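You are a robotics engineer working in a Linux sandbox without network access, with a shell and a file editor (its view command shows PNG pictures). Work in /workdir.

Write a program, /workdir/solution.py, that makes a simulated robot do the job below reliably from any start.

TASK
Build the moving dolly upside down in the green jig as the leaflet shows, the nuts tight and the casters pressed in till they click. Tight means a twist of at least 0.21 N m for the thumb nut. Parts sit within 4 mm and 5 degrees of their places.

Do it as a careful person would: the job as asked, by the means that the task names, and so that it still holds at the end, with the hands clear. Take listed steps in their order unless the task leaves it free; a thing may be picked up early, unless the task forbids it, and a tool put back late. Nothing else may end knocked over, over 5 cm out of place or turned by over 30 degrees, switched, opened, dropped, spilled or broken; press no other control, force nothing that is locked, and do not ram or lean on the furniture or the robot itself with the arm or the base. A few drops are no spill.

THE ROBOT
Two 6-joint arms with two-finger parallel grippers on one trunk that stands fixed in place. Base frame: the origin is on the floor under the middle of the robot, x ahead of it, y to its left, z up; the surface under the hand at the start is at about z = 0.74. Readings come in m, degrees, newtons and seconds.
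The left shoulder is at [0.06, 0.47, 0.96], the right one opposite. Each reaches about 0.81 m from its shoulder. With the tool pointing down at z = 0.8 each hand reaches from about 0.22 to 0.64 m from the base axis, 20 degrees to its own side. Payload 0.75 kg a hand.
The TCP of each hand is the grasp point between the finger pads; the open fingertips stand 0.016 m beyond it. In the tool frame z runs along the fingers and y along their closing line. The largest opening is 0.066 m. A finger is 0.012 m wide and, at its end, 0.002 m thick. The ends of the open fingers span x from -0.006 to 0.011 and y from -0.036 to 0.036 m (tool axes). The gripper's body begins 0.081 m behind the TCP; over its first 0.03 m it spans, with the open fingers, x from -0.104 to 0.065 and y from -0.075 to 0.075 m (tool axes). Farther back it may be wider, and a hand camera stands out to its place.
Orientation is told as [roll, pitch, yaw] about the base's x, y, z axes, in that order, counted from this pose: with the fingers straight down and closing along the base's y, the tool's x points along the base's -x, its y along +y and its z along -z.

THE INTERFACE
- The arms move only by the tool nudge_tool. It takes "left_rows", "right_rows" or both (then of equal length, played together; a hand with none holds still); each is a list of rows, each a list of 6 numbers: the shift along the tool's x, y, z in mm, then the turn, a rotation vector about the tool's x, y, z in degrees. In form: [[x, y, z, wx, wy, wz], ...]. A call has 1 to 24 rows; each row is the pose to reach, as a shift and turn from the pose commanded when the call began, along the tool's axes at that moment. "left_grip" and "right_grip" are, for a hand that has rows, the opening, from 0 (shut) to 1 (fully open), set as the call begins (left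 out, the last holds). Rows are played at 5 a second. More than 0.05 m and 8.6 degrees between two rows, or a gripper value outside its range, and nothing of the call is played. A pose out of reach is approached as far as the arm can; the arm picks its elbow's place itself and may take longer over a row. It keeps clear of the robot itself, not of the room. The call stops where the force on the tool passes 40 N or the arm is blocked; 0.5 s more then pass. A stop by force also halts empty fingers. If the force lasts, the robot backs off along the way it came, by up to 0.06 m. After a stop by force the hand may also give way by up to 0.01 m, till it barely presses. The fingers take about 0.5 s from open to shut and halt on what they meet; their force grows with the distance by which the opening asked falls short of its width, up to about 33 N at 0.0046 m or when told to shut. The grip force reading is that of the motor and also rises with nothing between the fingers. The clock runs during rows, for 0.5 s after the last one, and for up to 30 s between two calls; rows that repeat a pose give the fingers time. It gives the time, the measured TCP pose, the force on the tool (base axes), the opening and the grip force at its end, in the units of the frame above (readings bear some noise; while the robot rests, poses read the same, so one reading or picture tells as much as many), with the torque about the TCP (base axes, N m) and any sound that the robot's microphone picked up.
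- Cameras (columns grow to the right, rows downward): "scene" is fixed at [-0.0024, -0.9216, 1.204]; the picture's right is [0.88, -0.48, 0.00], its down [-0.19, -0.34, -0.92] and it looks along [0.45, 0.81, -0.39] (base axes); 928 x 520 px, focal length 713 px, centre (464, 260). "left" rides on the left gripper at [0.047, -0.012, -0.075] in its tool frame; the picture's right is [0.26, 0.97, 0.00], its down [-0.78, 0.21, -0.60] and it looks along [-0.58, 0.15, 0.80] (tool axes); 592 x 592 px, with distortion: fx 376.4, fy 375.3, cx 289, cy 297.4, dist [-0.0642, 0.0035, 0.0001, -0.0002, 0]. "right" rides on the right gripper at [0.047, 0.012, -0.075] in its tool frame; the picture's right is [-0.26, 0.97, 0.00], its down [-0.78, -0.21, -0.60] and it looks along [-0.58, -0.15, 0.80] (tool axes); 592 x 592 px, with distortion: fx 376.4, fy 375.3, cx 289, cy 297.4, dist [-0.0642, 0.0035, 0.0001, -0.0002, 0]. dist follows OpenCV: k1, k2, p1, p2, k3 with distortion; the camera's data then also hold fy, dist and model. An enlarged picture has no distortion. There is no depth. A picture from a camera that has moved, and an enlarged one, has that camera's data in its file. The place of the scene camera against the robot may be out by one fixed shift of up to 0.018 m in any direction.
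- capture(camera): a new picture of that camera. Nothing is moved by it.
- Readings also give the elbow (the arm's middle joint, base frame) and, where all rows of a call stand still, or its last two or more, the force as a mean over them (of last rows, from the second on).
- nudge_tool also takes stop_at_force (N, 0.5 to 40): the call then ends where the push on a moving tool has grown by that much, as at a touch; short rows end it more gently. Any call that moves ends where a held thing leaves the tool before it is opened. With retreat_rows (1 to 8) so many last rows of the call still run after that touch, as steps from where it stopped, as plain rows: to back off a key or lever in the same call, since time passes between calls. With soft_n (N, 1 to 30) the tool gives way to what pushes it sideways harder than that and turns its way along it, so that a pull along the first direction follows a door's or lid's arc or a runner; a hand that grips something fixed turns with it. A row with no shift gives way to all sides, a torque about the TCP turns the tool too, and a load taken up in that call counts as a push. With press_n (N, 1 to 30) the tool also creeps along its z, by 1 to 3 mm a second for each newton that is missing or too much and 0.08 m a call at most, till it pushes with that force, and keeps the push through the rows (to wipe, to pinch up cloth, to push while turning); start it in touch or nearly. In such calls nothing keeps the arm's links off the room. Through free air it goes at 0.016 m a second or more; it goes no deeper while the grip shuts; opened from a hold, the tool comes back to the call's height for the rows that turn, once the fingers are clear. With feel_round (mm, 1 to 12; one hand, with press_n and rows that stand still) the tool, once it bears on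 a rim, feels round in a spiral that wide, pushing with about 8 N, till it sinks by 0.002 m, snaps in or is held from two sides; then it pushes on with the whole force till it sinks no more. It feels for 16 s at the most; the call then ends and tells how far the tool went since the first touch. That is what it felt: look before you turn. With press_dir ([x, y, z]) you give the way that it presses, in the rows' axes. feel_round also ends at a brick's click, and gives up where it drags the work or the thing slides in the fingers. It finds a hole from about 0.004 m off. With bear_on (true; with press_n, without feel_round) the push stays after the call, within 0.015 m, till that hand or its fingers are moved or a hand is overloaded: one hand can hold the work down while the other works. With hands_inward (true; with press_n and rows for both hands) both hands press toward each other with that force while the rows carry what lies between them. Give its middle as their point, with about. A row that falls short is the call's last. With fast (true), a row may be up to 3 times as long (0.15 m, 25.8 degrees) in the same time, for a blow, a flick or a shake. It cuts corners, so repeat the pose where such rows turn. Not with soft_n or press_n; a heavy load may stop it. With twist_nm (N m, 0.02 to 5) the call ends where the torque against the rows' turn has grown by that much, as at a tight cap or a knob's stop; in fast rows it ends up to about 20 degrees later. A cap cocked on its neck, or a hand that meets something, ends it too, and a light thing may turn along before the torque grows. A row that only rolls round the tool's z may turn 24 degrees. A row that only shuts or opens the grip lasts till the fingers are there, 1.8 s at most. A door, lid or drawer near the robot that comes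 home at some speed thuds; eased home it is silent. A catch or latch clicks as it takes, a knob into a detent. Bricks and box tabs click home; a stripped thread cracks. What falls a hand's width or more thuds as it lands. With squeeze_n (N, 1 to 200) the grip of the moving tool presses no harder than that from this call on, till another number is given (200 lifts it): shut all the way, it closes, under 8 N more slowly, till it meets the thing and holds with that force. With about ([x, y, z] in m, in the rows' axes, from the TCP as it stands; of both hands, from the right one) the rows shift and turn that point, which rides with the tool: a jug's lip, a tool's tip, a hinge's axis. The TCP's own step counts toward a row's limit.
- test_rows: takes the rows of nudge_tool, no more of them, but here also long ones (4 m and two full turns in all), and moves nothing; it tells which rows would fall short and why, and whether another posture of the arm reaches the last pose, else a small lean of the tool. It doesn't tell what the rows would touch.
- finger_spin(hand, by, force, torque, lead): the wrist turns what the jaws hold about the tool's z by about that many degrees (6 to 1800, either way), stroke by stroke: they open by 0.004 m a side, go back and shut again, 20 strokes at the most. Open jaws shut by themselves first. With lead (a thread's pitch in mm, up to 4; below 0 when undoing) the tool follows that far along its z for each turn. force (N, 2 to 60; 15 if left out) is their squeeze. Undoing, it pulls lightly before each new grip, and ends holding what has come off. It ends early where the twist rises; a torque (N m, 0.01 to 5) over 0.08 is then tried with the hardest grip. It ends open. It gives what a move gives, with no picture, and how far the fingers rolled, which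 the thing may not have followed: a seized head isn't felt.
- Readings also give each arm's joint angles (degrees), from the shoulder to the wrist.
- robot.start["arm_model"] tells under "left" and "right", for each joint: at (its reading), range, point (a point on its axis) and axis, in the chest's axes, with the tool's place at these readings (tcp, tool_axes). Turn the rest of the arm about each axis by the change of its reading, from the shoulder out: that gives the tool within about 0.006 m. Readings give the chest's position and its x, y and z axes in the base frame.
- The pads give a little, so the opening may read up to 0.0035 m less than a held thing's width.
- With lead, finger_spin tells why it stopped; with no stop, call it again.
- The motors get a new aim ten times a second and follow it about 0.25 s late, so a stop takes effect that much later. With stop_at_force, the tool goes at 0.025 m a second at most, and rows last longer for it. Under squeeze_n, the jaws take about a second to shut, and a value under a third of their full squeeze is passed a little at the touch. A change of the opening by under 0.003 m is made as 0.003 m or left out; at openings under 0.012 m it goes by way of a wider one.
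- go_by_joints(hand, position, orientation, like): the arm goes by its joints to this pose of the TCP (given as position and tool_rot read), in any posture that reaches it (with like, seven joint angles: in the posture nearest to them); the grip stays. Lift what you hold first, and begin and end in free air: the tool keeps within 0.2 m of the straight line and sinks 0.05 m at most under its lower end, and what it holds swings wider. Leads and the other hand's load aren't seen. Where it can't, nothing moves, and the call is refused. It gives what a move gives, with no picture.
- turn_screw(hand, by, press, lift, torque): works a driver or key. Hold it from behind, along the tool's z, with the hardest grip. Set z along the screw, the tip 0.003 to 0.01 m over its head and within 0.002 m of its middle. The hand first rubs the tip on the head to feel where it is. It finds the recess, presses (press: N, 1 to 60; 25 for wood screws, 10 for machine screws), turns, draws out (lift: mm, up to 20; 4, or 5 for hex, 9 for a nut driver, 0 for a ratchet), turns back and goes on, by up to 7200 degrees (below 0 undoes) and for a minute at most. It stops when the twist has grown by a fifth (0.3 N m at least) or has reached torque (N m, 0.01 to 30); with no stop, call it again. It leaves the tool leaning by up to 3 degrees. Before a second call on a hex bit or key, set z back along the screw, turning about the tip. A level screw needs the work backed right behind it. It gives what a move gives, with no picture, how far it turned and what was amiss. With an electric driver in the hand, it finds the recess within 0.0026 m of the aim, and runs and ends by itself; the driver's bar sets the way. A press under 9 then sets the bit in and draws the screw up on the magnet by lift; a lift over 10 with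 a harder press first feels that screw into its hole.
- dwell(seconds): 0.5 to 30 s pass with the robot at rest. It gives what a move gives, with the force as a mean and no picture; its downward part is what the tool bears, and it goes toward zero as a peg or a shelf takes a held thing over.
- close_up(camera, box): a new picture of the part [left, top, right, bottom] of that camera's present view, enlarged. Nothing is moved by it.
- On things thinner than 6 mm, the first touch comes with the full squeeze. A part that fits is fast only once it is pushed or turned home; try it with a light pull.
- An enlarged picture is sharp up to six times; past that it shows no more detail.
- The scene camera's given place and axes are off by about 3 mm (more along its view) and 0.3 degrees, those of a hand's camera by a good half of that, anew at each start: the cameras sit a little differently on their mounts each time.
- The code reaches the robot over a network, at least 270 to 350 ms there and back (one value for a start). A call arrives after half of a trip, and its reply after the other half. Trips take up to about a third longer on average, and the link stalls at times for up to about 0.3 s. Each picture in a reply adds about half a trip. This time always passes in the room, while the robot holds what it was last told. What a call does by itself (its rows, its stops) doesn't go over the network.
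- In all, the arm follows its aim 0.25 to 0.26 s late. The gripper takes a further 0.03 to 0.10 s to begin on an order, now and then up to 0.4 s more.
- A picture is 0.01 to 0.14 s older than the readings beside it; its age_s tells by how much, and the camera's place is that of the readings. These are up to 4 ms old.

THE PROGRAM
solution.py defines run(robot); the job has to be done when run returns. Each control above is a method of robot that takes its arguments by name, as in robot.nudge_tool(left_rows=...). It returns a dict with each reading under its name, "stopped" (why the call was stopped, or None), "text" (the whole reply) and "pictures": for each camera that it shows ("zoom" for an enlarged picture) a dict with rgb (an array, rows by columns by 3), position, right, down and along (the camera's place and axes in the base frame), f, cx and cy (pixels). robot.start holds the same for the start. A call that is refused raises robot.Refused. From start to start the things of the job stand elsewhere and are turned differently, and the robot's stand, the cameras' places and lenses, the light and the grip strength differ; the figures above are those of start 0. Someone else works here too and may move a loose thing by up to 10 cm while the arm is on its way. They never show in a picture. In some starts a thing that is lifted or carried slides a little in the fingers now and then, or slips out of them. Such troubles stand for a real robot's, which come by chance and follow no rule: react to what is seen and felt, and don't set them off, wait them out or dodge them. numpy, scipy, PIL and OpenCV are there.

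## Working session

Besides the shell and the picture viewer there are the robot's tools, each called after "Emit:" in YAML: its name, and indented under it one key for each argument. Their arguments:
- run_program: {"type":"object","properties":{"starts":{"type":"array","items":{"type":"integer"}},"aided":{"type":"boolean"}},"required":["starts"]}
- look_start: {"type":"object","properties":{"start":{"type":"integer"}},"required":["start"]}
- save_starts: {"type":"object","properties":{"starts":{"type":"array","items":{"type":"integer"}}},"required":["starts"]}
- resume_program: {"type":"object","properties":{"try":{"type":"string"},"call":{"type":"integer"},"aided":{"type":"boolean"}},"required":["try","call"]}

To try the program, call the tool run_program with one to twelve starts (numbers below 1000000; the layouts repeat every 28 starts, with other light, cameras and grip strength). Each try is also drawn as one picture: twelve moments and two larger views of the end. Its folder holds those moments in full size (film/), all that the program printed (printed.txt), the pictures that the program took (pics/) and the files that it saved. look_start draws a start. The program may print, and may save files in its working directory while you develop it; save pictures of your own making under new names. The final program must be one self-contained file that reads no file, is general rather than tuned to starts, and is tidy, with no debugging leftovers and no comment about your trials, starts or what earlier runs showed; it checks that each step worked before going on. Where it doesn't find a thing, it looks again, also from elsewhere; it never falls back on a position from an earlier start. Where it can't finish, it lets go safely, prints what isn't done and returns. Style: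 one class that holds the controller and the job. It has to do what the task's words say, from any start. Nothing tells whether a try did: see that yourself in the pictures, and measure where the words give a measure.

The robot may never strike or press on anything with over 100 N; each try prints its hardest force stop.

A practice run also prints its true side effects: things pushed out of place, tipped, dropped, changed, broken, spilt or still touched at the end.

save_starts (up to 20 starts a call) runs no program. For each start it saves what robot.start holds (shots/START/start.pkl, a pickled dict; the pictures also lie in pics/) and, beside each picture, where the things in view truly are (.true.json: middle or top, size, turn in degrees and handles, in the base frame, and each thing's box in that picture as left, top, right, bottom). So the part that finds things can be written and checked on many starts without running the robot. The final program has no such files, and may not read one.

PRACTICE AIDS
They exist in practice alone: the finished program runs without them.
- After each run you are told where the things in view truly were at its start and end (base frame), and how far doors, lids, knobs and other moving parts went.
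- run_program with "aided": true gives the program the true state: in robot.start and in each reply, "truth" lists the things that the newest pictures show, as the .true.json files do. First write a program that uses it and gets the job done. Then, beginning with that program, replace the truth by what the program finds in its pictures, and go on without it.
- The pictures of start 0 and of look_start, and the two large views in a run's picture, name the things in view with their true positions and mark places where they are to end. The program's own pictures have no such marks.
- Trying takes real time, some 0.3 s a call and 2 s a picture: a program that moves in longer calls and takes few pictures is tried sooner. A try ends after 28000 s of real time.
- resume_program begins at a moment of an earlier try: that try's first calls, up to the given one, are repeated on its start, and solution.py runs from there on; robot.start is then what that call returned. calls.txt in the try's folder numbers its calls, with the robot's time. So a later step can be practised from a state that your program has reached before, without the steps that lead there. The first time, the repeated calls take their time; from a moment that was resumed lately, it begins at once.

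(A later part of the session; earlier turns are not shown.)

```bash
cd /workdir; cat dev/src/a_geometry.py dev/src/b_parts.py
```

```text
"""Builds the moving dolly upside down in its jig, with two arms and their hand cameras.

Lengths are millimetres and angles radians. The work frame has its origin on the table under
the middle of the jig, x along the rails, y along the long boards and z up.
"""
from contextlib import suppress
from types import SimpleNamespace

import cv2
import numpy as np
from scipy.spatial import ConvexHull
from scipy.spatial.transform import Rotation

cv2.setNumThreads(1)
inverse = np.linalg.inv
norm = np.linalg.norm
rad = np.radians
X, Y, Z = np.eye(3)


# ---------------------------------------------------------------- poses

def turn(vector):
    """Rotation matrices from rotation vectors."""
    vector = np.array(vector, float)
    return Rotation.from_rotvec(vector.reshape(-1, 3)).as_matrix().reshape(vector.shape + (3,))


def about(axis, angle):
    return turn(np.asarray(angle, float)[..., None] * axis)


def turn_vector(matrix):
    matrix = np.array(matrix)
    return Rotation.from_matrix(matrix.reshape(-1, 3, 3)).as_rotvec().reshape(matrix.shape[:-1])


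def swing(a, b):
    """The shortest rotation that takes the unit vector a to b."""
    axis = np.cross(a, b)
    sine = norm(axis, axis=-1, keepdims=True)
    return turn(axis / np.maximum(sine, 1e-9) * np.arctan2(sine, (a * b).sum(-1, keepdims=True)))


def unit(vector):
    return vector / np.maximum(norm(vector, axis=-1, keepdims=True), 1e-9)


def pose(place=(0, 0, 0), axes=np.eye(3)):
    place = np.asarray(place, float)
    result = np.zeros(np.broadcast_shapes(place.shape[:-1], axes.shape[:-2]) + (4, 4))
    result[..., :3, :3], result[..., :3, 3], result[..., 3, 3] = axes, place, 1
    return result


def carry(frame, points):
    """Points (n by 3) of one or many frames, in the frames' parent."""
    return points @ np.swapaxes(frame[..., :3, :3], -1, -2) + frame[..., None, :3, 3]


def spot(frame, point):
    return frame[..., :3, :3] @ np.asarray(point, float) + frame[..., :3, 3]


def shifted(frame, shift):
    return pose(frame[..., :3, 3] + shift, frame[..., :3, :3])


def moved(frame, step):
    """The frame shifted by step[:3] and turned by step[3:] about its own origin."""
    return pose(frame[..., :3, 3] + step[..., :3], turn(step[..., 3:]) @ frame[..., :3, :3])


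def step_to(goal, frame):
    """The step that moves the frame onto the goal."""
    turned = turn_vector(goal[..., :3, :3] @ np.swapaxes(frame[..., :3, :3], -1, -2))
    return np.concatenate([goal[..., :3, 3] - frame[..., :3, 3], turned], -1)


def slopes(function, at, steps):
    """Numerical derivative of a vector function."""
    value = function(at)
    return np.stack([(function(at + d) - value) / d.sum() for d in np.diag(steps)], -1)


# ---------------------------------------------------------------- shapes

def solid(corners, colour=None):
    """A convex body: its planes, its triangles and its edges with the normals on both sides."""
    corners = np.asarray(corners, float)
    hull = ConvexHull(corners)
    normals, edges = hull.equations[:, :3], []
    for face, (triangle, neighbours) in enumerate(zip(hull.simplices, hull.neighbors)):
        for opposite, other in enumerate(neighbours):
            bend = normals[face] @ normals[other]
            if other > face and bend < 0.9995:
                ends = corners[np.delete(triangle, opposite)].ravel()
                edges.append(np.r_[ends, normals[face], normals[other], bend < 0.75])
    return SimpleNamespace(corners=corners, planes=np.unique(hull.equations.round(5), axis=0),
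                           triangles=corners[hull.simplices], normals=normals,
                           edges=np.array(edges), colour=colour)


def rectangle(length, width, z, at=(0, 0)):
    return np.array([[at[0] + a * length / 2, at[1] + b * width / 2, z]
                     for a in (-1, 1) for b in (-1, 1)])


def circle(radius, z, at=(0, 0), sides=20):
    angle = np.arange(sides) * 2 * np.pi / sides
    return np.c_[at[0] + radius * np.cos(angle), at[1] + radius * np.sin(angle), np.full(sides, z)]


def block(length, width, low, high, at=(0, 0), colour=None):
    return solid(np.r_[rectangle(length, width, low, at), rectangle(length, width, high, at)], colour)


def lathe(profile, at=(0, 0), colour=None, sides=20, frame=np.eye(4)):
    """A body of revolution from (radius, height) pairs."""
    return solid(carry(frame, np.vstack([circle(r, z, at, sides) for r, z in profile])), colour)


def rim(radius, z, at=(0, 0), facing=1, frame=np.eye(4)):
    """A circle drawn on a face, such as the mouth of a hole."""
    points = carry(frame, circle(radius, z, at))
    normal = np.tile(facing * frame[:3, 2], (len(points), 1))
    edges = np.c_[points, np.roll(points, 1, 0), normal, normal, np.ones(len(points))]
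    return SimpleNamespace(planes=None, edges=edges, colour=None)


def skin(body, spacing):
    """Evenly spread points on a body, with their normals."""
    a, b, c = body.triangles.swapaxes(0, 1)
    reach = np.cumsum(norm(np.cross(b - a, c - a), axis=1)) / 2
    count = np.arange(max(1, round(reach[-1] / spacing ** 2)))
    face = np.searchsorted(reach, (count + 0.5) / len(count) * reach[-1])
    u, v = np.sqrt((count * 0.7549 + 0.3) % 1)[:, None], ((count * 0.5698 + 0.6) % 1)[:, None]
    return (1 - u) * a[face] + u * (1 - v) * b[face] + u * v * c[face], body.normals[face]


def wire(edges, spacing):
    """Points along edges."""
    points = [np.linspace(e[:3], e[3:6], int(norm(e[3:6] - e[:3]) / spacing) + 2) for e in edges]
    points = np.vstack(points)
    return points[np.unique(np.round(points / (0.6 * spacing)), axis=0, return_index=True)[1]]


def shape(parts, spacing):
    """Bodies and rims as one rigid shape, with a coloured skin."""
    bodies = [part for part in parts if part.planes is not None]
    points, normals, colours = [], [], []
    for body in bodies:
        place, normal = skin(body, spacing)
        bare = np.ones(len(place), bool)
        for other in bodies:
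            if other is not body:
                outside = (place + spacing / 2 * normal) @ other.planes[:, :3].T + other.planes[:, 3]
                bare &= outside.max(1) > 0
        points.append(place[bare])
        normals.append(normal[bare])
        colours += [str(body.colour)] * bare.sum()
    corners = np.vstack([body.corners for body in bodies])
    edges = np.vstack([part.edges for part in parts])
    return SimpleNamespace(
        bodies=bodies, edges=edges, points=np.vstack(points), normals=np.vstack(normals),
        colours=np.array(colours), spacing=spacing, corners=corners, size=norm(corners, axis=1).max(),
        edge_colours=np.concatenate([[str(part.colour)] * len(part.edges) for part in parts]),
        hull=wire(edges[edges[:, 12] > 0], spacing))


# ---------------------------------------------------------------- parts

JIG_TOP, BAR, BOARD, STUD, DOWEL = 12.0, 21.0, 18.0, 54.5, 38.0
PITCH_X, RAIL_Y, SOCKET_Y = 78.0, 100.0, 142.0
RACK_HOLES, RACK_TOP, PEGS = (-112.5, -37.5, 37.5, 112.5), 19.0, (-90, -30, 30, 90)
NUT, STEM, AXLE = 7.3, 16.0, np.array([15.8, 0, 40.5])


def jig_shape():
    parts = [block(248.2, 318.1, 0, JIG_TOP, colour="green")]
    for end in (-1, 1):
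        for y in (-133, -67, -25, 25, 67, 133):
            parts.append(block(23.8, 7, JIG_TOP, JIG_TOP + 7, (end * 72.5, y)))
        for y in (-RAIL_Y, 0, RAIL_Y):
            parts.append(block(10.6, 29, JIG_TOP, JIG_TOP + 7, (end * 112, y)))
        parts += [rim(3.5, JIG_TOP, (end * 113, y)) for y in (-149.1, 149.1)]
    return shape(parts, 14)


def pins(top, tip):
    return [lathe([(3.75, BAR), (3.75, top - 1.5), (tip, top)], (x, 0), sides=12) for x in (-PITCH_X, PITCH_X)]


def rail_shape():
    carpet = solid(np.r_[rectangle(206, 52, 0), rectangle(210, 56, 2), rectangle(210, 56, 10), rectangle(207, 53, 13)])
    return shape([block(206, 52, 13, BAR, colour="wood"), carpet] + pins(STUD, 3), 9)


def board_shape():
    holes = [rim(4.5, BOARD, (x, 0)) for x in (-RAIL_Y, 0, RAIL_Y)]
    sockets = [rim(radius, BOARD, (x, 0)) for x in (-SOCKET_Y, SOCKET_Y) for radius in (5.1, 12)]
    return shape([block(320, 50, 0, BOARD, colour="wood")] + holes + sockets, 10)


def holder_shape():
    pegs = [lathe([(radius, low), (radius, high)], (x, 0), sides=12)
            for x in PEGS for radius, low, high in ((7, 6, 16), (3.7, 16, 24))]
    return shape([block(250, 36, 0, 6, colour="tan")] + pegs, 8)


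def caster_shape():
    axle = pose(AXLE, about(X, -np.pi / 2))
    plate = ((-13.4, 8.1), (-13.8, 9.8), (19.6, 8.1), (23.3, 43.7), (20.3, 47.4), (9.4, 47.4), (6.9, 45.8))
    parts = [lathe([(3.5, -STEM), (4.9, 2.3 - STEM), (4.9, 0)], colour="steel", sides=12),
             lathe([(15.8, 0), (15.8, 7.3)], colour="steel"),
             block(33.3, 22.9, 8.4, 10.6, (2.95, 0)),
             lathe([(24.5, -7.1), (25, -5.6), (25, 5.6), (24.5, 7.1)], colour="red", sides=24, frame=axle)]
    for side in (-1, 1):
        parts += [solid([[x, side * y, z] for y in (11.55, 13.35) for x, z in plate], "steel"),
                  rim(14.6, side * 9, facing=side, frame=axle), rim(4.4, side * 14.8, facing=side, frame=axle)]
    form = shape(parts, 5)
    form.colours[(form.colours == "red") & (norm((form.points - AXLE)[:, [0, 2]], axis=1) < 14.6)] = "steel"
    return form


def finger_blade(side, opening):
    """The wedge of one finger in the tool frame."""
    corners = [[x, side * (opening / 2 + y), z]
               for xs, ys, z in (((-1.8, 7.8), (0.2, 3.4), 16), ((-23.7, 20.4), (6.3, 28.8), -45))
               for x in xs for y in ys]
    return solid(corners)


def finger_root(side, opening):
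    return block(60, 29, -85, -45, (3, side * (opening / 2 + 20.5)))


FORMS = {
    "jig": jig_shape(),
    "leaflet": shape([solid([[x, y, z] for y in (-208, 208) for x, z in ((0, 0), (142, 268), (215, 0))], "paper")], 24),
    "rack": shape([block(285, 40, 0, RACK_TOP, colour="wood")] + [rim(5.5, RACK_TOP, (x, 0)) for x in RACK_HOLES], 9),
    "holder": holder_shape(),
    "slat": shape([block(210, 40, 0, BAR, colour="wood")] + pins(DOWEL, 2.8), 9),
    "rail": rail_shape(),
    "board": board_shape(),
    "washer": shape([lathe([(13, -1), (13, 1)], colour="grey", sides=24), rim(4.4, 1), rim(4.4, -1, facing=-1)], 3),
    "nut": shape([lathe([(14.56, -3.6), (14.56, NUT)], colour="dark", sides=10), lathe([(9, -NUT), (9, -3.6)]),
                  rim(4.1, NUT), rim(4.1, -NUT, facing=-1)], 4),
    "caster": caster_shape(),
}
JIG = FORMS["jig"]
```

```bash
cd /workdir; cat dev/src/c_vision.py
```

```text
# ---------------------------------------------------------------- pictures

SIDE = 640
SURE = 0.42


def develop(picture):
    """A hand camera's picture without its distortion."""
    focal = picture["f"]
    lens = np.array([[focal, 0, picture["cx"]], [0, picture["fy"], picture["cy"]], [0, 0, 1]])
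    ideal = np.array([[focal, 0, SIDE / 2], [0, focal, SIDE / 2], [0, 0, 1]])
    columns, rows = cv2.initUndistortRectifyMap(lens, np.array(picture["dist"], float), None, ideal,
                                                (SIDE, SIDE), cv2.CV_32FC1)
    rgb = np.ascontiguousarray(picture["rgb"])
    outside = (np.minimum(columns, rows) < 3) | (columns > rgb.shape[1] - 4) | (rows > rgb.shape[0] - 4)
    rgb = cv2.remap(rgb, columns, rows, cv2.INTER_CUBIC, borderMode=cv2.BORDER_REPLICATE)
    tone = np.uint8(cv2.GaussianBlur(15.7 * np.sqrt(rgb.astype(np.float32) + 8), (0, 0), 0.6))
    return SimpleNamespace(rgb=rgb, tone=tone, focal=focal, outside=outside, blind=outside, backdrop=False, odds={})


def camera_reading(picture):
    axes = np.array([picture["right"], picture["down"], picture["along"]]).T
    return pose(1000 * np.array(picture["position"]), Rotation.from_matrix(axes).as_matrix())


def seen_from(view, frame):
    """The same picture with its camera somewhere else."""
    return SimpleNamespace(**{**vars(view), "frame": frame})


def project(view, points):
    local = (points - view.frame[:3, 3]) @ view.frame[:3, :3]
    return local[..., :2] / np.maximum(local[..., 2:], 4) * view.focal + SIDE / 2


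def lookup(image, pixels):
    index = np.clip(np.rint(pixels), 0, SIDE - 1).astype(int)
    return image[index[..., 1], index[..., 0]]


def silhouette(view, corner_sets, margin):
    """The pixels covered by convex bodies."""
    mask = np.zeros((SIDE, SIDE), np.uint8)
    for corners in corner_sets:
        depth = (corners - view.frame[:3, 3]) @ view.frame[:3, 2] - 5
        near, far = depth < 0, depth >= 0
        share = depth[far][:, None] / (depth[far][:, None] - depth[near])
        cuts = corners[far][:, None] + share[..., None] * (corners[near] - corners[far][:, None])
        if far.any():
            pixels = project(view, np.r_[corners[far], cuts.reshape(-1, 3)])
            cv2.fillConvexPoly(mask, cv2.convexHull(np.rint(pixels).astype(np.int32)), 1)
    return cv2.dilate(mask, np.ones((2 * margin + 1,) * 2, np.uint8)) > 0


def hidden(bodies, points, eye):
    """Which points the bodies hide from the eye."""
    hit = np.zeros(len(points), bool)
    for body in bodies:
        height = points @ body.planes[:, :3].T + body.planes[:, 3] + 0.2
        rate = (eye - points) @ body.planes[:, :3].T
        share = -height / np.where(np.abs(rate) < 1e-9, 1e-9, rate)
        hit |= np.where(rate < 0, share, 0).max(1) < np.where(rate >= 0, share, 1).min(1)
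    return hit


def outline(view, form, frame, others=(), step=5):
    """Points along the edges of a shape that the view should show."""
    eye, edges = spot(inverse(frame), view.frame[:3, 3]), form.edges
    first, second = (((eye - edges[:, :3]) * edges[:, k:k + 3]).sum(1) > 0 for k in (6, 9))
    edges = edges[(first != second) | (first & (edges[:, 12] > 0))]
    run = edges[:, 3:6] - edges[:, :3]
    nearest = np.clip(((eye - edges[:, :3]) * run).sum(1) / (run * run).sum(1), 0, 1)[:, None]
    sight = edges[:, :3] + (nearest + 0.5) / 2 * run - eye
    length = norm(np.cross(run, unit(sight)), axis=1) * view.focal / norm(sight, axis=1) + 1e-6
    marks = np.arange(step / 2, length.sum(), step)
    index = np.searchsorted(np.cumsum(length), marks)
    share = ((np.cumsum(length)[index] - marks) / length[index])[:, None]
    points = edges[index, :3] + share * run[index]
    world = carry(frame, points)
    pixels = project(view, world)
    along = unit(project(view, carry(frame, points + 0.1 * unit(run[index]))) - pixels)
    keep = ((world - view.frame[:3, 3]) @ view.frame[:3, 2] > 15) & ~lookup(view.blind, pixels)
    keep &= (np.abs(pixels - SIDE / 2) < SIDE / 2 - 2).all(1)
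    keep[keep] = ~hidden(form.bodies, points[keep], eye)
    for other in others:
        back = inverse(other.frame)
        keep[keep] = ~hidden(other.form.bodies, carry(back, world[keep]), spot(back, view.frame[:3, 3]))
    return SimpleNamespace(points=points[keep], pixels=pixels[keep], across=along[keep][:, ::-1] * [1, -1])


def nearby_edges(view, line, reach):
    """For each outline point, offsets and weights of the three strongest edges across it."""
    if not len(line.points):
        return np.zeros((0, 3)), np.zeros((0, 3))
    track = line.pixels[:, None] + line.across[:, None] * np.arange(-reach - 1, reach + 2)[:, None]
    along = (line.across[:, ::-1] * [1, -1])[:, None]
    tones = sum(cv2.remap(view.tone, (track + side * along).astype(np.float32), None, cv2.INTER_LINEAR,
                          borderMode=cv2.BORDER_REPLICATE) / 3 for side in (-1.2, 0, 1.2))
    slope = norm(tones[:, 2:] - tones[:, :-2], axis=2) / 2
    before, middle, after = slope[:, :-2], slope[:, 1:-1], slope[:, 2:]
    peak = (middle >= before) & (middle > after) & (middle > 2.5) & ~lookup(view.blind, track[:, 2:-2])
    offset = np.arange(1 - reach, reach) + (before - after) / 2 / np.minimum(before - 2 * middle + after, -1e-3)
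    weight = np.where(peak, middle / (middle + 10), 0)
    best = np.argsort(-weight, 1)[:, :3]
    return np.take_along_axis(offset * peak, best, 1), np.take_along_axis(weight, best, 1)


def fit(form, frame, views, spread, others=(), prior=None, reaches=(9, 5, 3), slack=0.7):
    """Moves a shape until its edges lie on those of the pictures.

    spread is the covariance of its pose about the prior; slack is how far, in mm, each camera
    may be off. Returns the pose, the share of edges that agree, their number and the information.
    """
    prior = frame if prior is None else prior
    count = len(views)
    stiffness = np.zeros((6 + 2 * count,) * 2)
    stiffness[:6, :6] = 4 * inverse(spread)
    focus = [view.focal / norm(view.frame[:3, 3] - frame[:3, 3]) for view in views]
    stiffness[6:, 6:] = np.diag(4 / (slack * np.repeat(focus, 2) + 1e-3) ** 2)
    drift = np.zeros((count, 2))
    for reach in reaches:
        lines = [outline(view, form, frame, others, max(2.0, min(5.0, form.size * scale / 25)))
                 for view, scale in zip(views, focus)]
        for line, shift in zip(lines, drift):
            line.pixels = line.pixels + shift
        found = [nearby_edges(view, line, reach) for view, line in zip(views, lines)]
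        for blur in np.geomspace(reach / 2, max(reach / 5, 0.6), 5):
            matrix = stiffness.copy()
            pull = stiffness @ np.r_[step_to(prior, frame), -drift.ravel()]
            agree = []
            for k, (view, line, (offset, weight)) in enumerate(zip(views, lines, found)):
                world = carry(frame, line.points)
                pixels = project(view, world)
                miss = offset - ((pixels + drift[k] - line.pixels) * line.across).sum(1)[:, None]
                weight = weight * np.exp(-0.5 * (miss / blur) ** 2)
                total = weight.sum(1)
                miss, total = (weight * miss).sum(1) / (total + 1e-9), total / (total + 0.15)
                rate = ((project(view, world + 0.01 * np.eye(3)[:, None]) - pixels) * line.across).sum(2).T * 100
                rows = np.zeros((len(world), len(pull)))
                rows[:, :6] = np.c_[rate, np.cross(world - frame[:3, 3], rate)]
                rows[:, 6 + 2 * k:8 + 2 * k] = line.across
                matrix += rows.T @ (rows * total[:, None])
                pull += rows.T @ (total * miss)
                agree.append(total)
            step = np.linalg.solve(matrix, pull)
            frame, drift = moved(frame, step[:6]), drift + step[6:].reshape(-1, 2)
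    agree = np.concatenate(agree)
    return SimpleNamespace(frame=frame, quality=agree.sum() / (len(agree) + 5), count=len(agree),
                           information=(matrix - stiffness)[:6, :6])


def refine(form, frame, views, spread, others=(), **options):
    """Fits a shape near a pose; a nut's corners may be turned any way."""
    starts = frame @ TWISTS if form is FORMS["nut"] else [frame]
    return max((fit(form, start, views, spread, others, **options) for start in starts), key=lambda found: found.quality)


def table_colour(view):
    """The usual colour of the bare table in a view, or None if it shows too little of it."""
    ground = np.array([[x, y, 0.0] for x in range(-190, 220, 6) for y in range(-470, 480, 6)])
    pixels = project(view, ground)
    pixels = pixels[(np.abs(pixels - SIDE / 2) < SIDE / 2).all(1) & ~lookup(view.blind, pixels)]
    colours = np.log(lookup(view.rgb, pixels) + 6.0)
    red, green, blue = colours.T
    colours = colours[(np.abs(red - green - 0.2) < 0.15) & (np.abs(red - blue - 0.3) < 0.25) & (green < 5.25)]
    if len(colours) < 200:
        return None
    alike = (np.abs(colours[:, 1] - np.arange(4, 5.25, 0.03)[:, None]) < 0.09)
    return np.median(colours[alike[alike.sum(1).argmax()]], 0)


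def odds(view, colour):
    """For each pixel, from -1 to 1, whether it has this colour."""
    if not view.odds:
        red, green, blue = (np.log(cv2.GaussianBlur(np.float32(channel), (0, 0), 1.0) + 6) - float(level)
                            for channel, level in zip(cv2.split(view.rgb), view.table))
        plain = np.minimum((0.27 - green + red) / 0.04, (0.3 - red + green) / 0.1)
        grey = np.minimum((blue - red - 0.11) / 0.06, plain)
        bright = (green - 0.27) / 0.1
        table = np.minimum(np.minimum(-grey, plain), -bright)
        values = {"green": np.minimum(green - red + float(view.table[1] - view.table[0]) - 0.06, green - blue + 0.15) / 0.06,
                  "red": (red - green - 0.3) / 0.12,
                  "wood": np.minimum(bright, plain),
                  "tan": np.maximum(np.minimum((red - blue - 0.08) / 0.05, (green - 0.03) / 0.08), np.minimum(grey, 0)),
                  "grey": grey,
                  "steel": np.minimum(np.maximum(grey, np.minimum(-0.1, -0.6 * table)), (0.4 - red + green) / 0.1),
                  "dark": np.minimum(grey, (0.1 - green) / 0.1),
                  "paper": np.clip(np.minimum(grey, bright), 0, 1) - np.clip(table, 0, 1),
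                  "table": table}
        view.odds.update({name: np.int8(100 * np.clip(value, -1, 1)) for name, value in values.items()})
    return view.odds[colour] * ~(view.blind | view.backdrop) * np.float32(0.01)


def covered(view, things, above):
    """The pixels taken up by the parts of things that are higher than some level."""
    corner_sets = [carry(thing.frame, body.corners) for thing in things for body in thing.form.bodies]
    return silhouette(view, [np.maximum(c, [-np.inf, -np.inf, above]) for c in corner_sets if c[:, 2].max() > above], 1)


def cover(form, frames, views, maps):
    """How much of each pose's skin falls on pixels of the right colour, as an area in mm^2."""
    total = np.zeros(len(frames))
    for colour, images in maps.items():
        mine = form.colours == colour
        points = carry(frames, form.points[mine])
        normals = form.normals[mine] @ np.swapaxes(frames[:, :3, :3], 1, 2)
        for view, image in zip(views, images):
            sight = view.frame[:3, 3] - points
            distance = norm(sight, axis=2)
            facing = np.maximum((sight * normals).sum(2), 0) * distance.mean() ** 2 / distance ** 3
            total += (facing * lookup(image, project(view, points))).sum(1)
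    return total * form.spacing ** 2 / len(views)


def colour_maps(form, views, others=(), above=0):
    """For each colour of a shape and each view, the odds where no other thing is in the way."""
    twins = [other for other in others if other.form is form and form.size < 100]
    free = [~covered(view, others, above) & ~covered(view, twins, 0) for view in views]
    return {colour: [cv2.GaussianBlur(odds(view, colour) * mask, (0, 0), 2) for view, mask in zip(views, free)]
            for colour in set(form.colours) - {"None"}}


def search(form, frame, views, spread, maps, rounds=8, count=160):
    """Finds the pose near the given one whose skin best covers its colours in the pictures."""
    dice = np.random.default_rng(0)
    mean, cloud, stiffness = np.zeros(6), spread, inverse(spread)
    for _ in range(rounds):
        steps = mean + dice.standard_normal((count, 6)) @ np.linalg.cholesky(cloud).T
        steps[0] = mean
        score = cover(form, moved(frame, steps), views, maps)
        score -= 0.003 * abs(score.max()) * ((steps @ stiffness) * steps).sum(1)
        best = steps[np.argsort(-score)[:count // 8]]
        cloud = 0.7 * (best - mean).T @ (best - mean) / len(best) + 0.15 * cloud
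        mean = best.mean(0)
    return moved(frame, mean)


def loose(shift, lift, tilt, yaw):
    """A pose covariance from its spreads in mm and degrees."""
    return np.diag(np.r_[shift, shift, lift, rad([tilt, tilt, yaw])] ** 2)


def shown(view, form, frame):
    """The area, in pixels, that a shape takes up in the clear part of a view."""
    points = carry(frame, form.points)
    sight, pixels = view.frame[:3, 3] - points, project(view, points)
    facing = np.maximum((sight * (form.normals @ frame[:3, :3].T)).sum(1), 0) / norm(sight, axis=1) ** 3
    clear = (np.abs(pixels - SIDE / 2) < SIDE / 2).all(1) & ~lookup(view.blind, pixels) & (sight @ view.frame[:3, 2] < 0)
    return (facing * clear).sum() * (form.spacing * view.focal) ** 2


def best_views(views, form, frame, count):
    areas = np.array([shown(view, form, frame) for view in views])
    return [views[k] for k in np.argsort(-areas)[:count] if areas[k] > max(0.12 * areas.max(), 100)]


def likeness(form, frame, views, maps):
    """From -1 to 1, how well the colours at a pose agree with the shape."""
    full = {colour: [np.abs(image) for image in images] for colour, images in maps.items()}
    return cover(form, frame[None], views, maps)[0] / (cover(form, frame[None], views, full)[0] + 10)


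def match(form, guesses, views, spread, others, pivot=(0, 0, 0)):
    """The best fit of a shape from groups of guessed poses; its score joins edges and colours."""
    first = guesses[0][0]
    views = best_views(views, form, first, 4)
    if not views:
        return SimpleNamespace(score=0.0)
    near = [other for other in others if other.kind != "leaflet" and touching(other, first[:3, 3], form.size + 60)]
    maps = colour_maps(form, views, near, max(carry(first, form.corners)[:, 2].max() - 3, 0))
    ranks = [cover(form, group, views, maps) for group in guesses]
    fits = []
    for attempt in range(3):
        for group, rank in zip(guesses, ranks):
            if np.isfinite(rank.max()):
                guess = group[rank.argmax()].copy()
                rank[norm(step_to(group, guess)[:, 3:], axis=1) < 0.5] = -np.inf
                doubt = pivoted(spread, guess[:3, :3] @ pivot)
                frame = search(form, guess, views, doubt, maps, rounds=6, count=64)
                found = fit(form, frame, views, doubt, near, prior=guess, reaches=(7, 5, 3, 3))
                found.score = found.quality * np.clip(likeness(form, found.frame, views, maps) + 0.6, 0, 1)
                found.score *= plausible(form, found.frame, others)
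                fits.append(found)
        best = max(fits, key=lambda found: found.score)
        if best.score > 0.56 or best.score < 0.2:
            break
    return best


def pivoted(spread, lever):
    """A pose covariance whose turns are about a point this far from the origin."""
    change = np.eye(6)
    change[:3, 3:] = np.cross(np.eye(3), lever)
    return change @ spread @ change.T


def touching(thing, point, gap):
    """Whether a point is within some gap of a thing's bounding box."""
    local = spot(inverse(thing.frame), point)
    return norm(local - np.clip(local, thing.form.corners.min(0), thing.form.corners.max(0))) < gap


def depth_in(thing, points):
    """How deep each point lies in a thing; below zero outside it."""
    local = carry(inverse(thing.frame), points)
    return np.max([-(local @ body.planes[:, :3].T + body.planes[:, 3]).max(1) for body in thing.form.bodies], 0)


# Where other parts have rings that could pass for a washer.
RINGS = {"washer": [(0, 0, 0)], "nut": [(0, 0, 0)], "board": [(-SOCKET_Y, 0, BOARD), (SOCKET_Y, 0, BOARD)],
         "caster": [(0, 0, 4), AXLE - 3 * Y, AXLE + 3 * Y]}


def plausible(form, frame, others):
    """From 0 to 1, whether a shape can be at a pose: borne by something, inside nothing, and not already known."""
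    middle, lowest = form.points.mean(0), carry(frame, form.corners)[:, 2].min()
    place, borne = spot(frame, middle), lowest < 4
    core = carry(frame, form.points - min(5, form.size / 13) * form.normals)
    for other in others:
        if touching(other, place, form.size + 20):
            twin = other.form is form and norm(spot(other.frame, middle) - place) < 15
            ring = form is FORMS["washer"] and any(norm(spot(other.frame, at) - place) < 20 for at in RINGS.get(other.kind, ()))
            if twin or ring or other.score > SURE and (depth_in(other, core) > 1.5).mean() > 0.25:
                return 0.0
            borne = borne or depth_in(other, carry(frame, np.r_[form.points, form.hull])).max() > -4
    return (lowest > -6) * (1.0 if borne else 0.7)


CORNER = np.array([-330.0, -620.0])
CELLS = (800, 1260)
PLAN_STEP = 3
PLAN = np.stack(np.meshgrid(*(np.arange(0, n, PLAN_STEP) + c for n, c in zip(CELLS, CORNER)), indexing="ij"), -1)


def cell_of(points):
    """The index into the plan under some points."""
    return tuple(np.clip((points[..., :2] - CORNER) / PLAN_STEP, 0, np.array(PLAN.shape[:2]) - 1).astype(int).T)


def plan(views, colour, height):
    """A colour's odds laid onto a level plane and averaged, steep near views counting most."""
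    total, weights = -0.005, 0.005
    for view in views:
        lens = np.array([[view.focal, 0, SIDE / 2], [0, view.focal, SIDE / 2], [0, 0, 1]]) @ view.frame[:3, :3].T
        mapping = lens @ np.c_[PLAN_STEP * Y, PLAN_STEP * X, np.r_[CORNER, height] - view.frame[:3, 3]]
        value, seen = (cv2.warpPerspective(np.float32(image), mapping, PLAN.shape[1::-1], flags=cv2.INTER_LINEAR | cv2.WARP_INVERSE_MAP)
                       for image in (odds(view, colour), ~view.blind))
        x, y, z = np.float32(PLAN[:, :1, 0] - view.frame[0, 3]), np.float32(PLAN[:1, :, 1] - view.frame[1, 3]), float(height - view.frame[2, 3])
        squared, ahead = x * x + y * y + z * z, x * view.frame[0, 2] + y * view.frame[1, 2] + z * view.frame[2, 2] > 0
        weight = ahead * (z * z / squared) ** 2 * 300 ** 2 / np.maximum(squared, 200 ** 2)
        total, weights = total + weight * value, weights + weight * seen
    return total / weights


def footprints(image, length, width, area):
    """The places (score, x, y, yaw) where a bar, or a disc if there is no length, best stands out in a plan."""
    reach = int((length or width) / 2 / PLAN_STEP) + 6
    x, y = PLAN_STEP * np.mgrid[-reach:reach + 1, -reach:reach + 1]
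    best, heading = np.zeros(image.shape, np.float32), np.zeros(image.shape)
    for yaw in rad(np.arange(0, 180, 5)) if length else [0]:
        u, v = x * np.cos(yaw) + y * np.sin(yaw), y * np.cos(yaw) - x * np.sin(yaw)
        out = np.maximum(np.abs(u) - length / 2, np.abs(v) - width / 2) if length else np.hypot(u, v) - width / 2
        inside, around = out < 0, (out > 2) & (out < 11)
        kernel = np.float32(inside / inside.sum() - 0.5 * around / around.sum())
        score = cv2.filter2D((image + 1) / 2, -1, kernel, borderType=cv2.BORDER_CONSTANT) * area
        best, heading = np.maximum(best, score), np.where(score > best, yaw, heading)
    places = []
    while len(places) < 30 and best.max() > 0.15:
        cell = np.unravel_index(best.argmax(), best.shape)
        places.append((best[cell], *PLAN[cell], heading[cell]))
        along = (PLAN - PLAN[cell]) @ about(Z, heading[cell])[:2, :2]
        best[np.hypot(np.maximum(np.abs(along[..., 0]) - length / 2, 0), along[..., 1]) < 0.75 * width] = 0
    return places


# For each kind: its colour, the length and width of its footprint, and that footprint's heights.
LOOKS = {"board": ("wood", 320, 50, (BOARD,)), "rail": ("wood", 206, 52, (BAR,)), "slat": ("wood", 210, 40, (BAR,)),
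         "rack": ("wood", 285, 40, (RACK_TOP,)), "holder": ("tan", 250, 36, (6,)),
         "caster": ("red", 0, 46, (20, 36)), "nut": ("dark", 0, 29, (12,)), "washer": ("grey", 0, 26, (2, 15))}
CASTER_RESTS = ((about(X, rad(93.5)), 14), (about(X, rad(-93.5)), 14), (about(Y, rad(52)), 25))
TWISTS = pose(np.zeros(3), about(Z, rad([0, -12, 12])))


def slants(angles):
    """The level orientation, and those tilted by some angles all round."""
    return turn(np.vstack([np.zeros(3)] + [circle(rad(angle), 0, sides=8) for angle in angles]))


def guesses_for(kind, x, y, yaw, level, height, askew):
    """Groups of poses in which a kind may rest at a place, and their spread."""
    yaws = about(Z, rad(np.arange(0, 360, 12)))
    if kind == "caster":
        return [pose([x, y, level + lift] - yaws @ rest @ AXLE, yaws @ rest) for rest, lift in CASTER_RESTS], loose(3, 4, 12 + 8 * askew, 8)
    if kind == "nut":
        rests = [pose([[x, y, level + NUT]]), pose([[x, y, level + NUT]], about(X, np.pi)), pose([x, y, level + 14], yaws @ about(X, np.pi / 2))]
        return [rest @ twist for rest in rests for twist in TWISTS], loose(3, 1 + 3 * askew, 2 + 15 * askew, 6)
    if kind == "washer":
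        return [pose([x, y, level + height], slants((25, 55) if askew else (25,)))], loose(3, 4, 12, 1)
    if askew:
        tilts = np.array([about(Y, rad(pitch)) @ about(X, rad(roll)) for pitch in (-12, -6, 0, 6, 12) for roll in (-30, -15, 0, 15, 30)])
        return [pose([x, y, level + height], about(Z, yaw) @ tilts) @ pose(-height * Z)], loose(6, 6, 6, 3)
    return [pose([[x, y, level]], about(Z, yaw))], loose(4, 0.7, 0.5, 2)


def sightings(kind, views, area, levels, others, count, askew=False):
    """The best matches of a kind within an area of the plan, resting on one of the levels."""
    colour, length, width, heights = LOOKS[kind]
    places = [(*place, level, height) for level in levels for height in heights
              for place in footprints(plan(views, colour, level + height), length, width, area)]
    rivals = [other for other in others if (kind, other.kind) != ("washer", "holder")]
    found, tried, pivot = [], [], AXLE * (kind == "caster")
    for score, x, y, yaw, level, height in sorted(places, reverse=True):
        taken = any(touching(other, [x, y, level + height + 3 * (height < 8)], 1 + 6 * (other.form.size < 20)) for other in rivals
                    if other.kind != "jig" and (kind != "caster" or other.kind == "caster"))
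        if taken or any(np.hypot(x - a, y - b) < 0.6 * width for a, b in tried):
            continue
        tried.append((x, y))
        guesses, spread = guesses_for(kind, x, y, yaw, level, height, askew)
        found.append(match(FORMS[kind], guesses, views, spread, others, pivot))
        if sum(match.score > 0.5 for match in found) == count or len(found) == count + 6:
            break
    return sorted(found, key=lambda match: -match.score)


def joined(things):
    """Several things as one shape, as far as fitting needs it."""
    edges, bodies = [], []
    for thing in things:
        old, axes = thing.form.edges, thing.frame[:3, :3].T
        edges.append(np.c_[carry(thing.frame, old[:, :3]), carry(thing.frame, old[:, 3:6]),
                           old[:, 6:9] @ axes, old[:, 9:12] @ axes, old[:, 12]])
        bodies += [SimpleNamespace(planes=body.planes @ inverse(thing.frame)) for body in thing.form.bodies]
    return SimpleNamespace(edges=np.vstack(edges), bodies=bodies, size=JIG.size)


def top_of(thing):
    return carry(thing.frame, thing.form.corners)[:, 2].max()


def middle_of(thing):
    return spot(thing.frame, thing.form.points.mean(0))


def table_top(views):
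    """The cells of the plan that lie between the table's near, right and left edges."""
    bare, x, y = plan(views, "table", 0), PLAN[:, 0, 0], PLAN[0, :, 1]

    def rise(profile, places, allowed):
        return places[np.argmax(np.convolve(profile, np.repeat([1, -1], 6), "same") - 99 * ~allowed)]

    lengthwise, across = bare[:, np.abs(y) < 400].mean(1), bare[np.abs(x) < 170].mean(0)
    near = rise(lengthwise, x, (x < -160) & (x > -300))
    right, left = rise(across, y, (y < -450) & (y > -600)), rise(-across, y, (y > 500) & (y < 620))
    return (PLAN[..., 0] > near) & (PLAN[..., 1] > right) & (PLAN[..., 1] < left)


def find_leaflet(views):
    form = FORMS["leaflet"]
    guesses = pose([[x, y, 0] for x in range(180, 320, 15) for y in range(-160, 161, 20)])
    views = sorted(views, key=lambda view: -shown(view, form, pose([240, 0, 0])))[:8]
    maps = colour_maps(form, views)
    frame = search(form, guesses[cover(form, guesses, views, maps).argmax()], views, loose(15, 0.1, 0.1, 4), maps)
    return fit(form, frame, views, loose(8, 0.3, 0.3, 2), reaches=(20, 12, 7, 4), slack=1.5)
```

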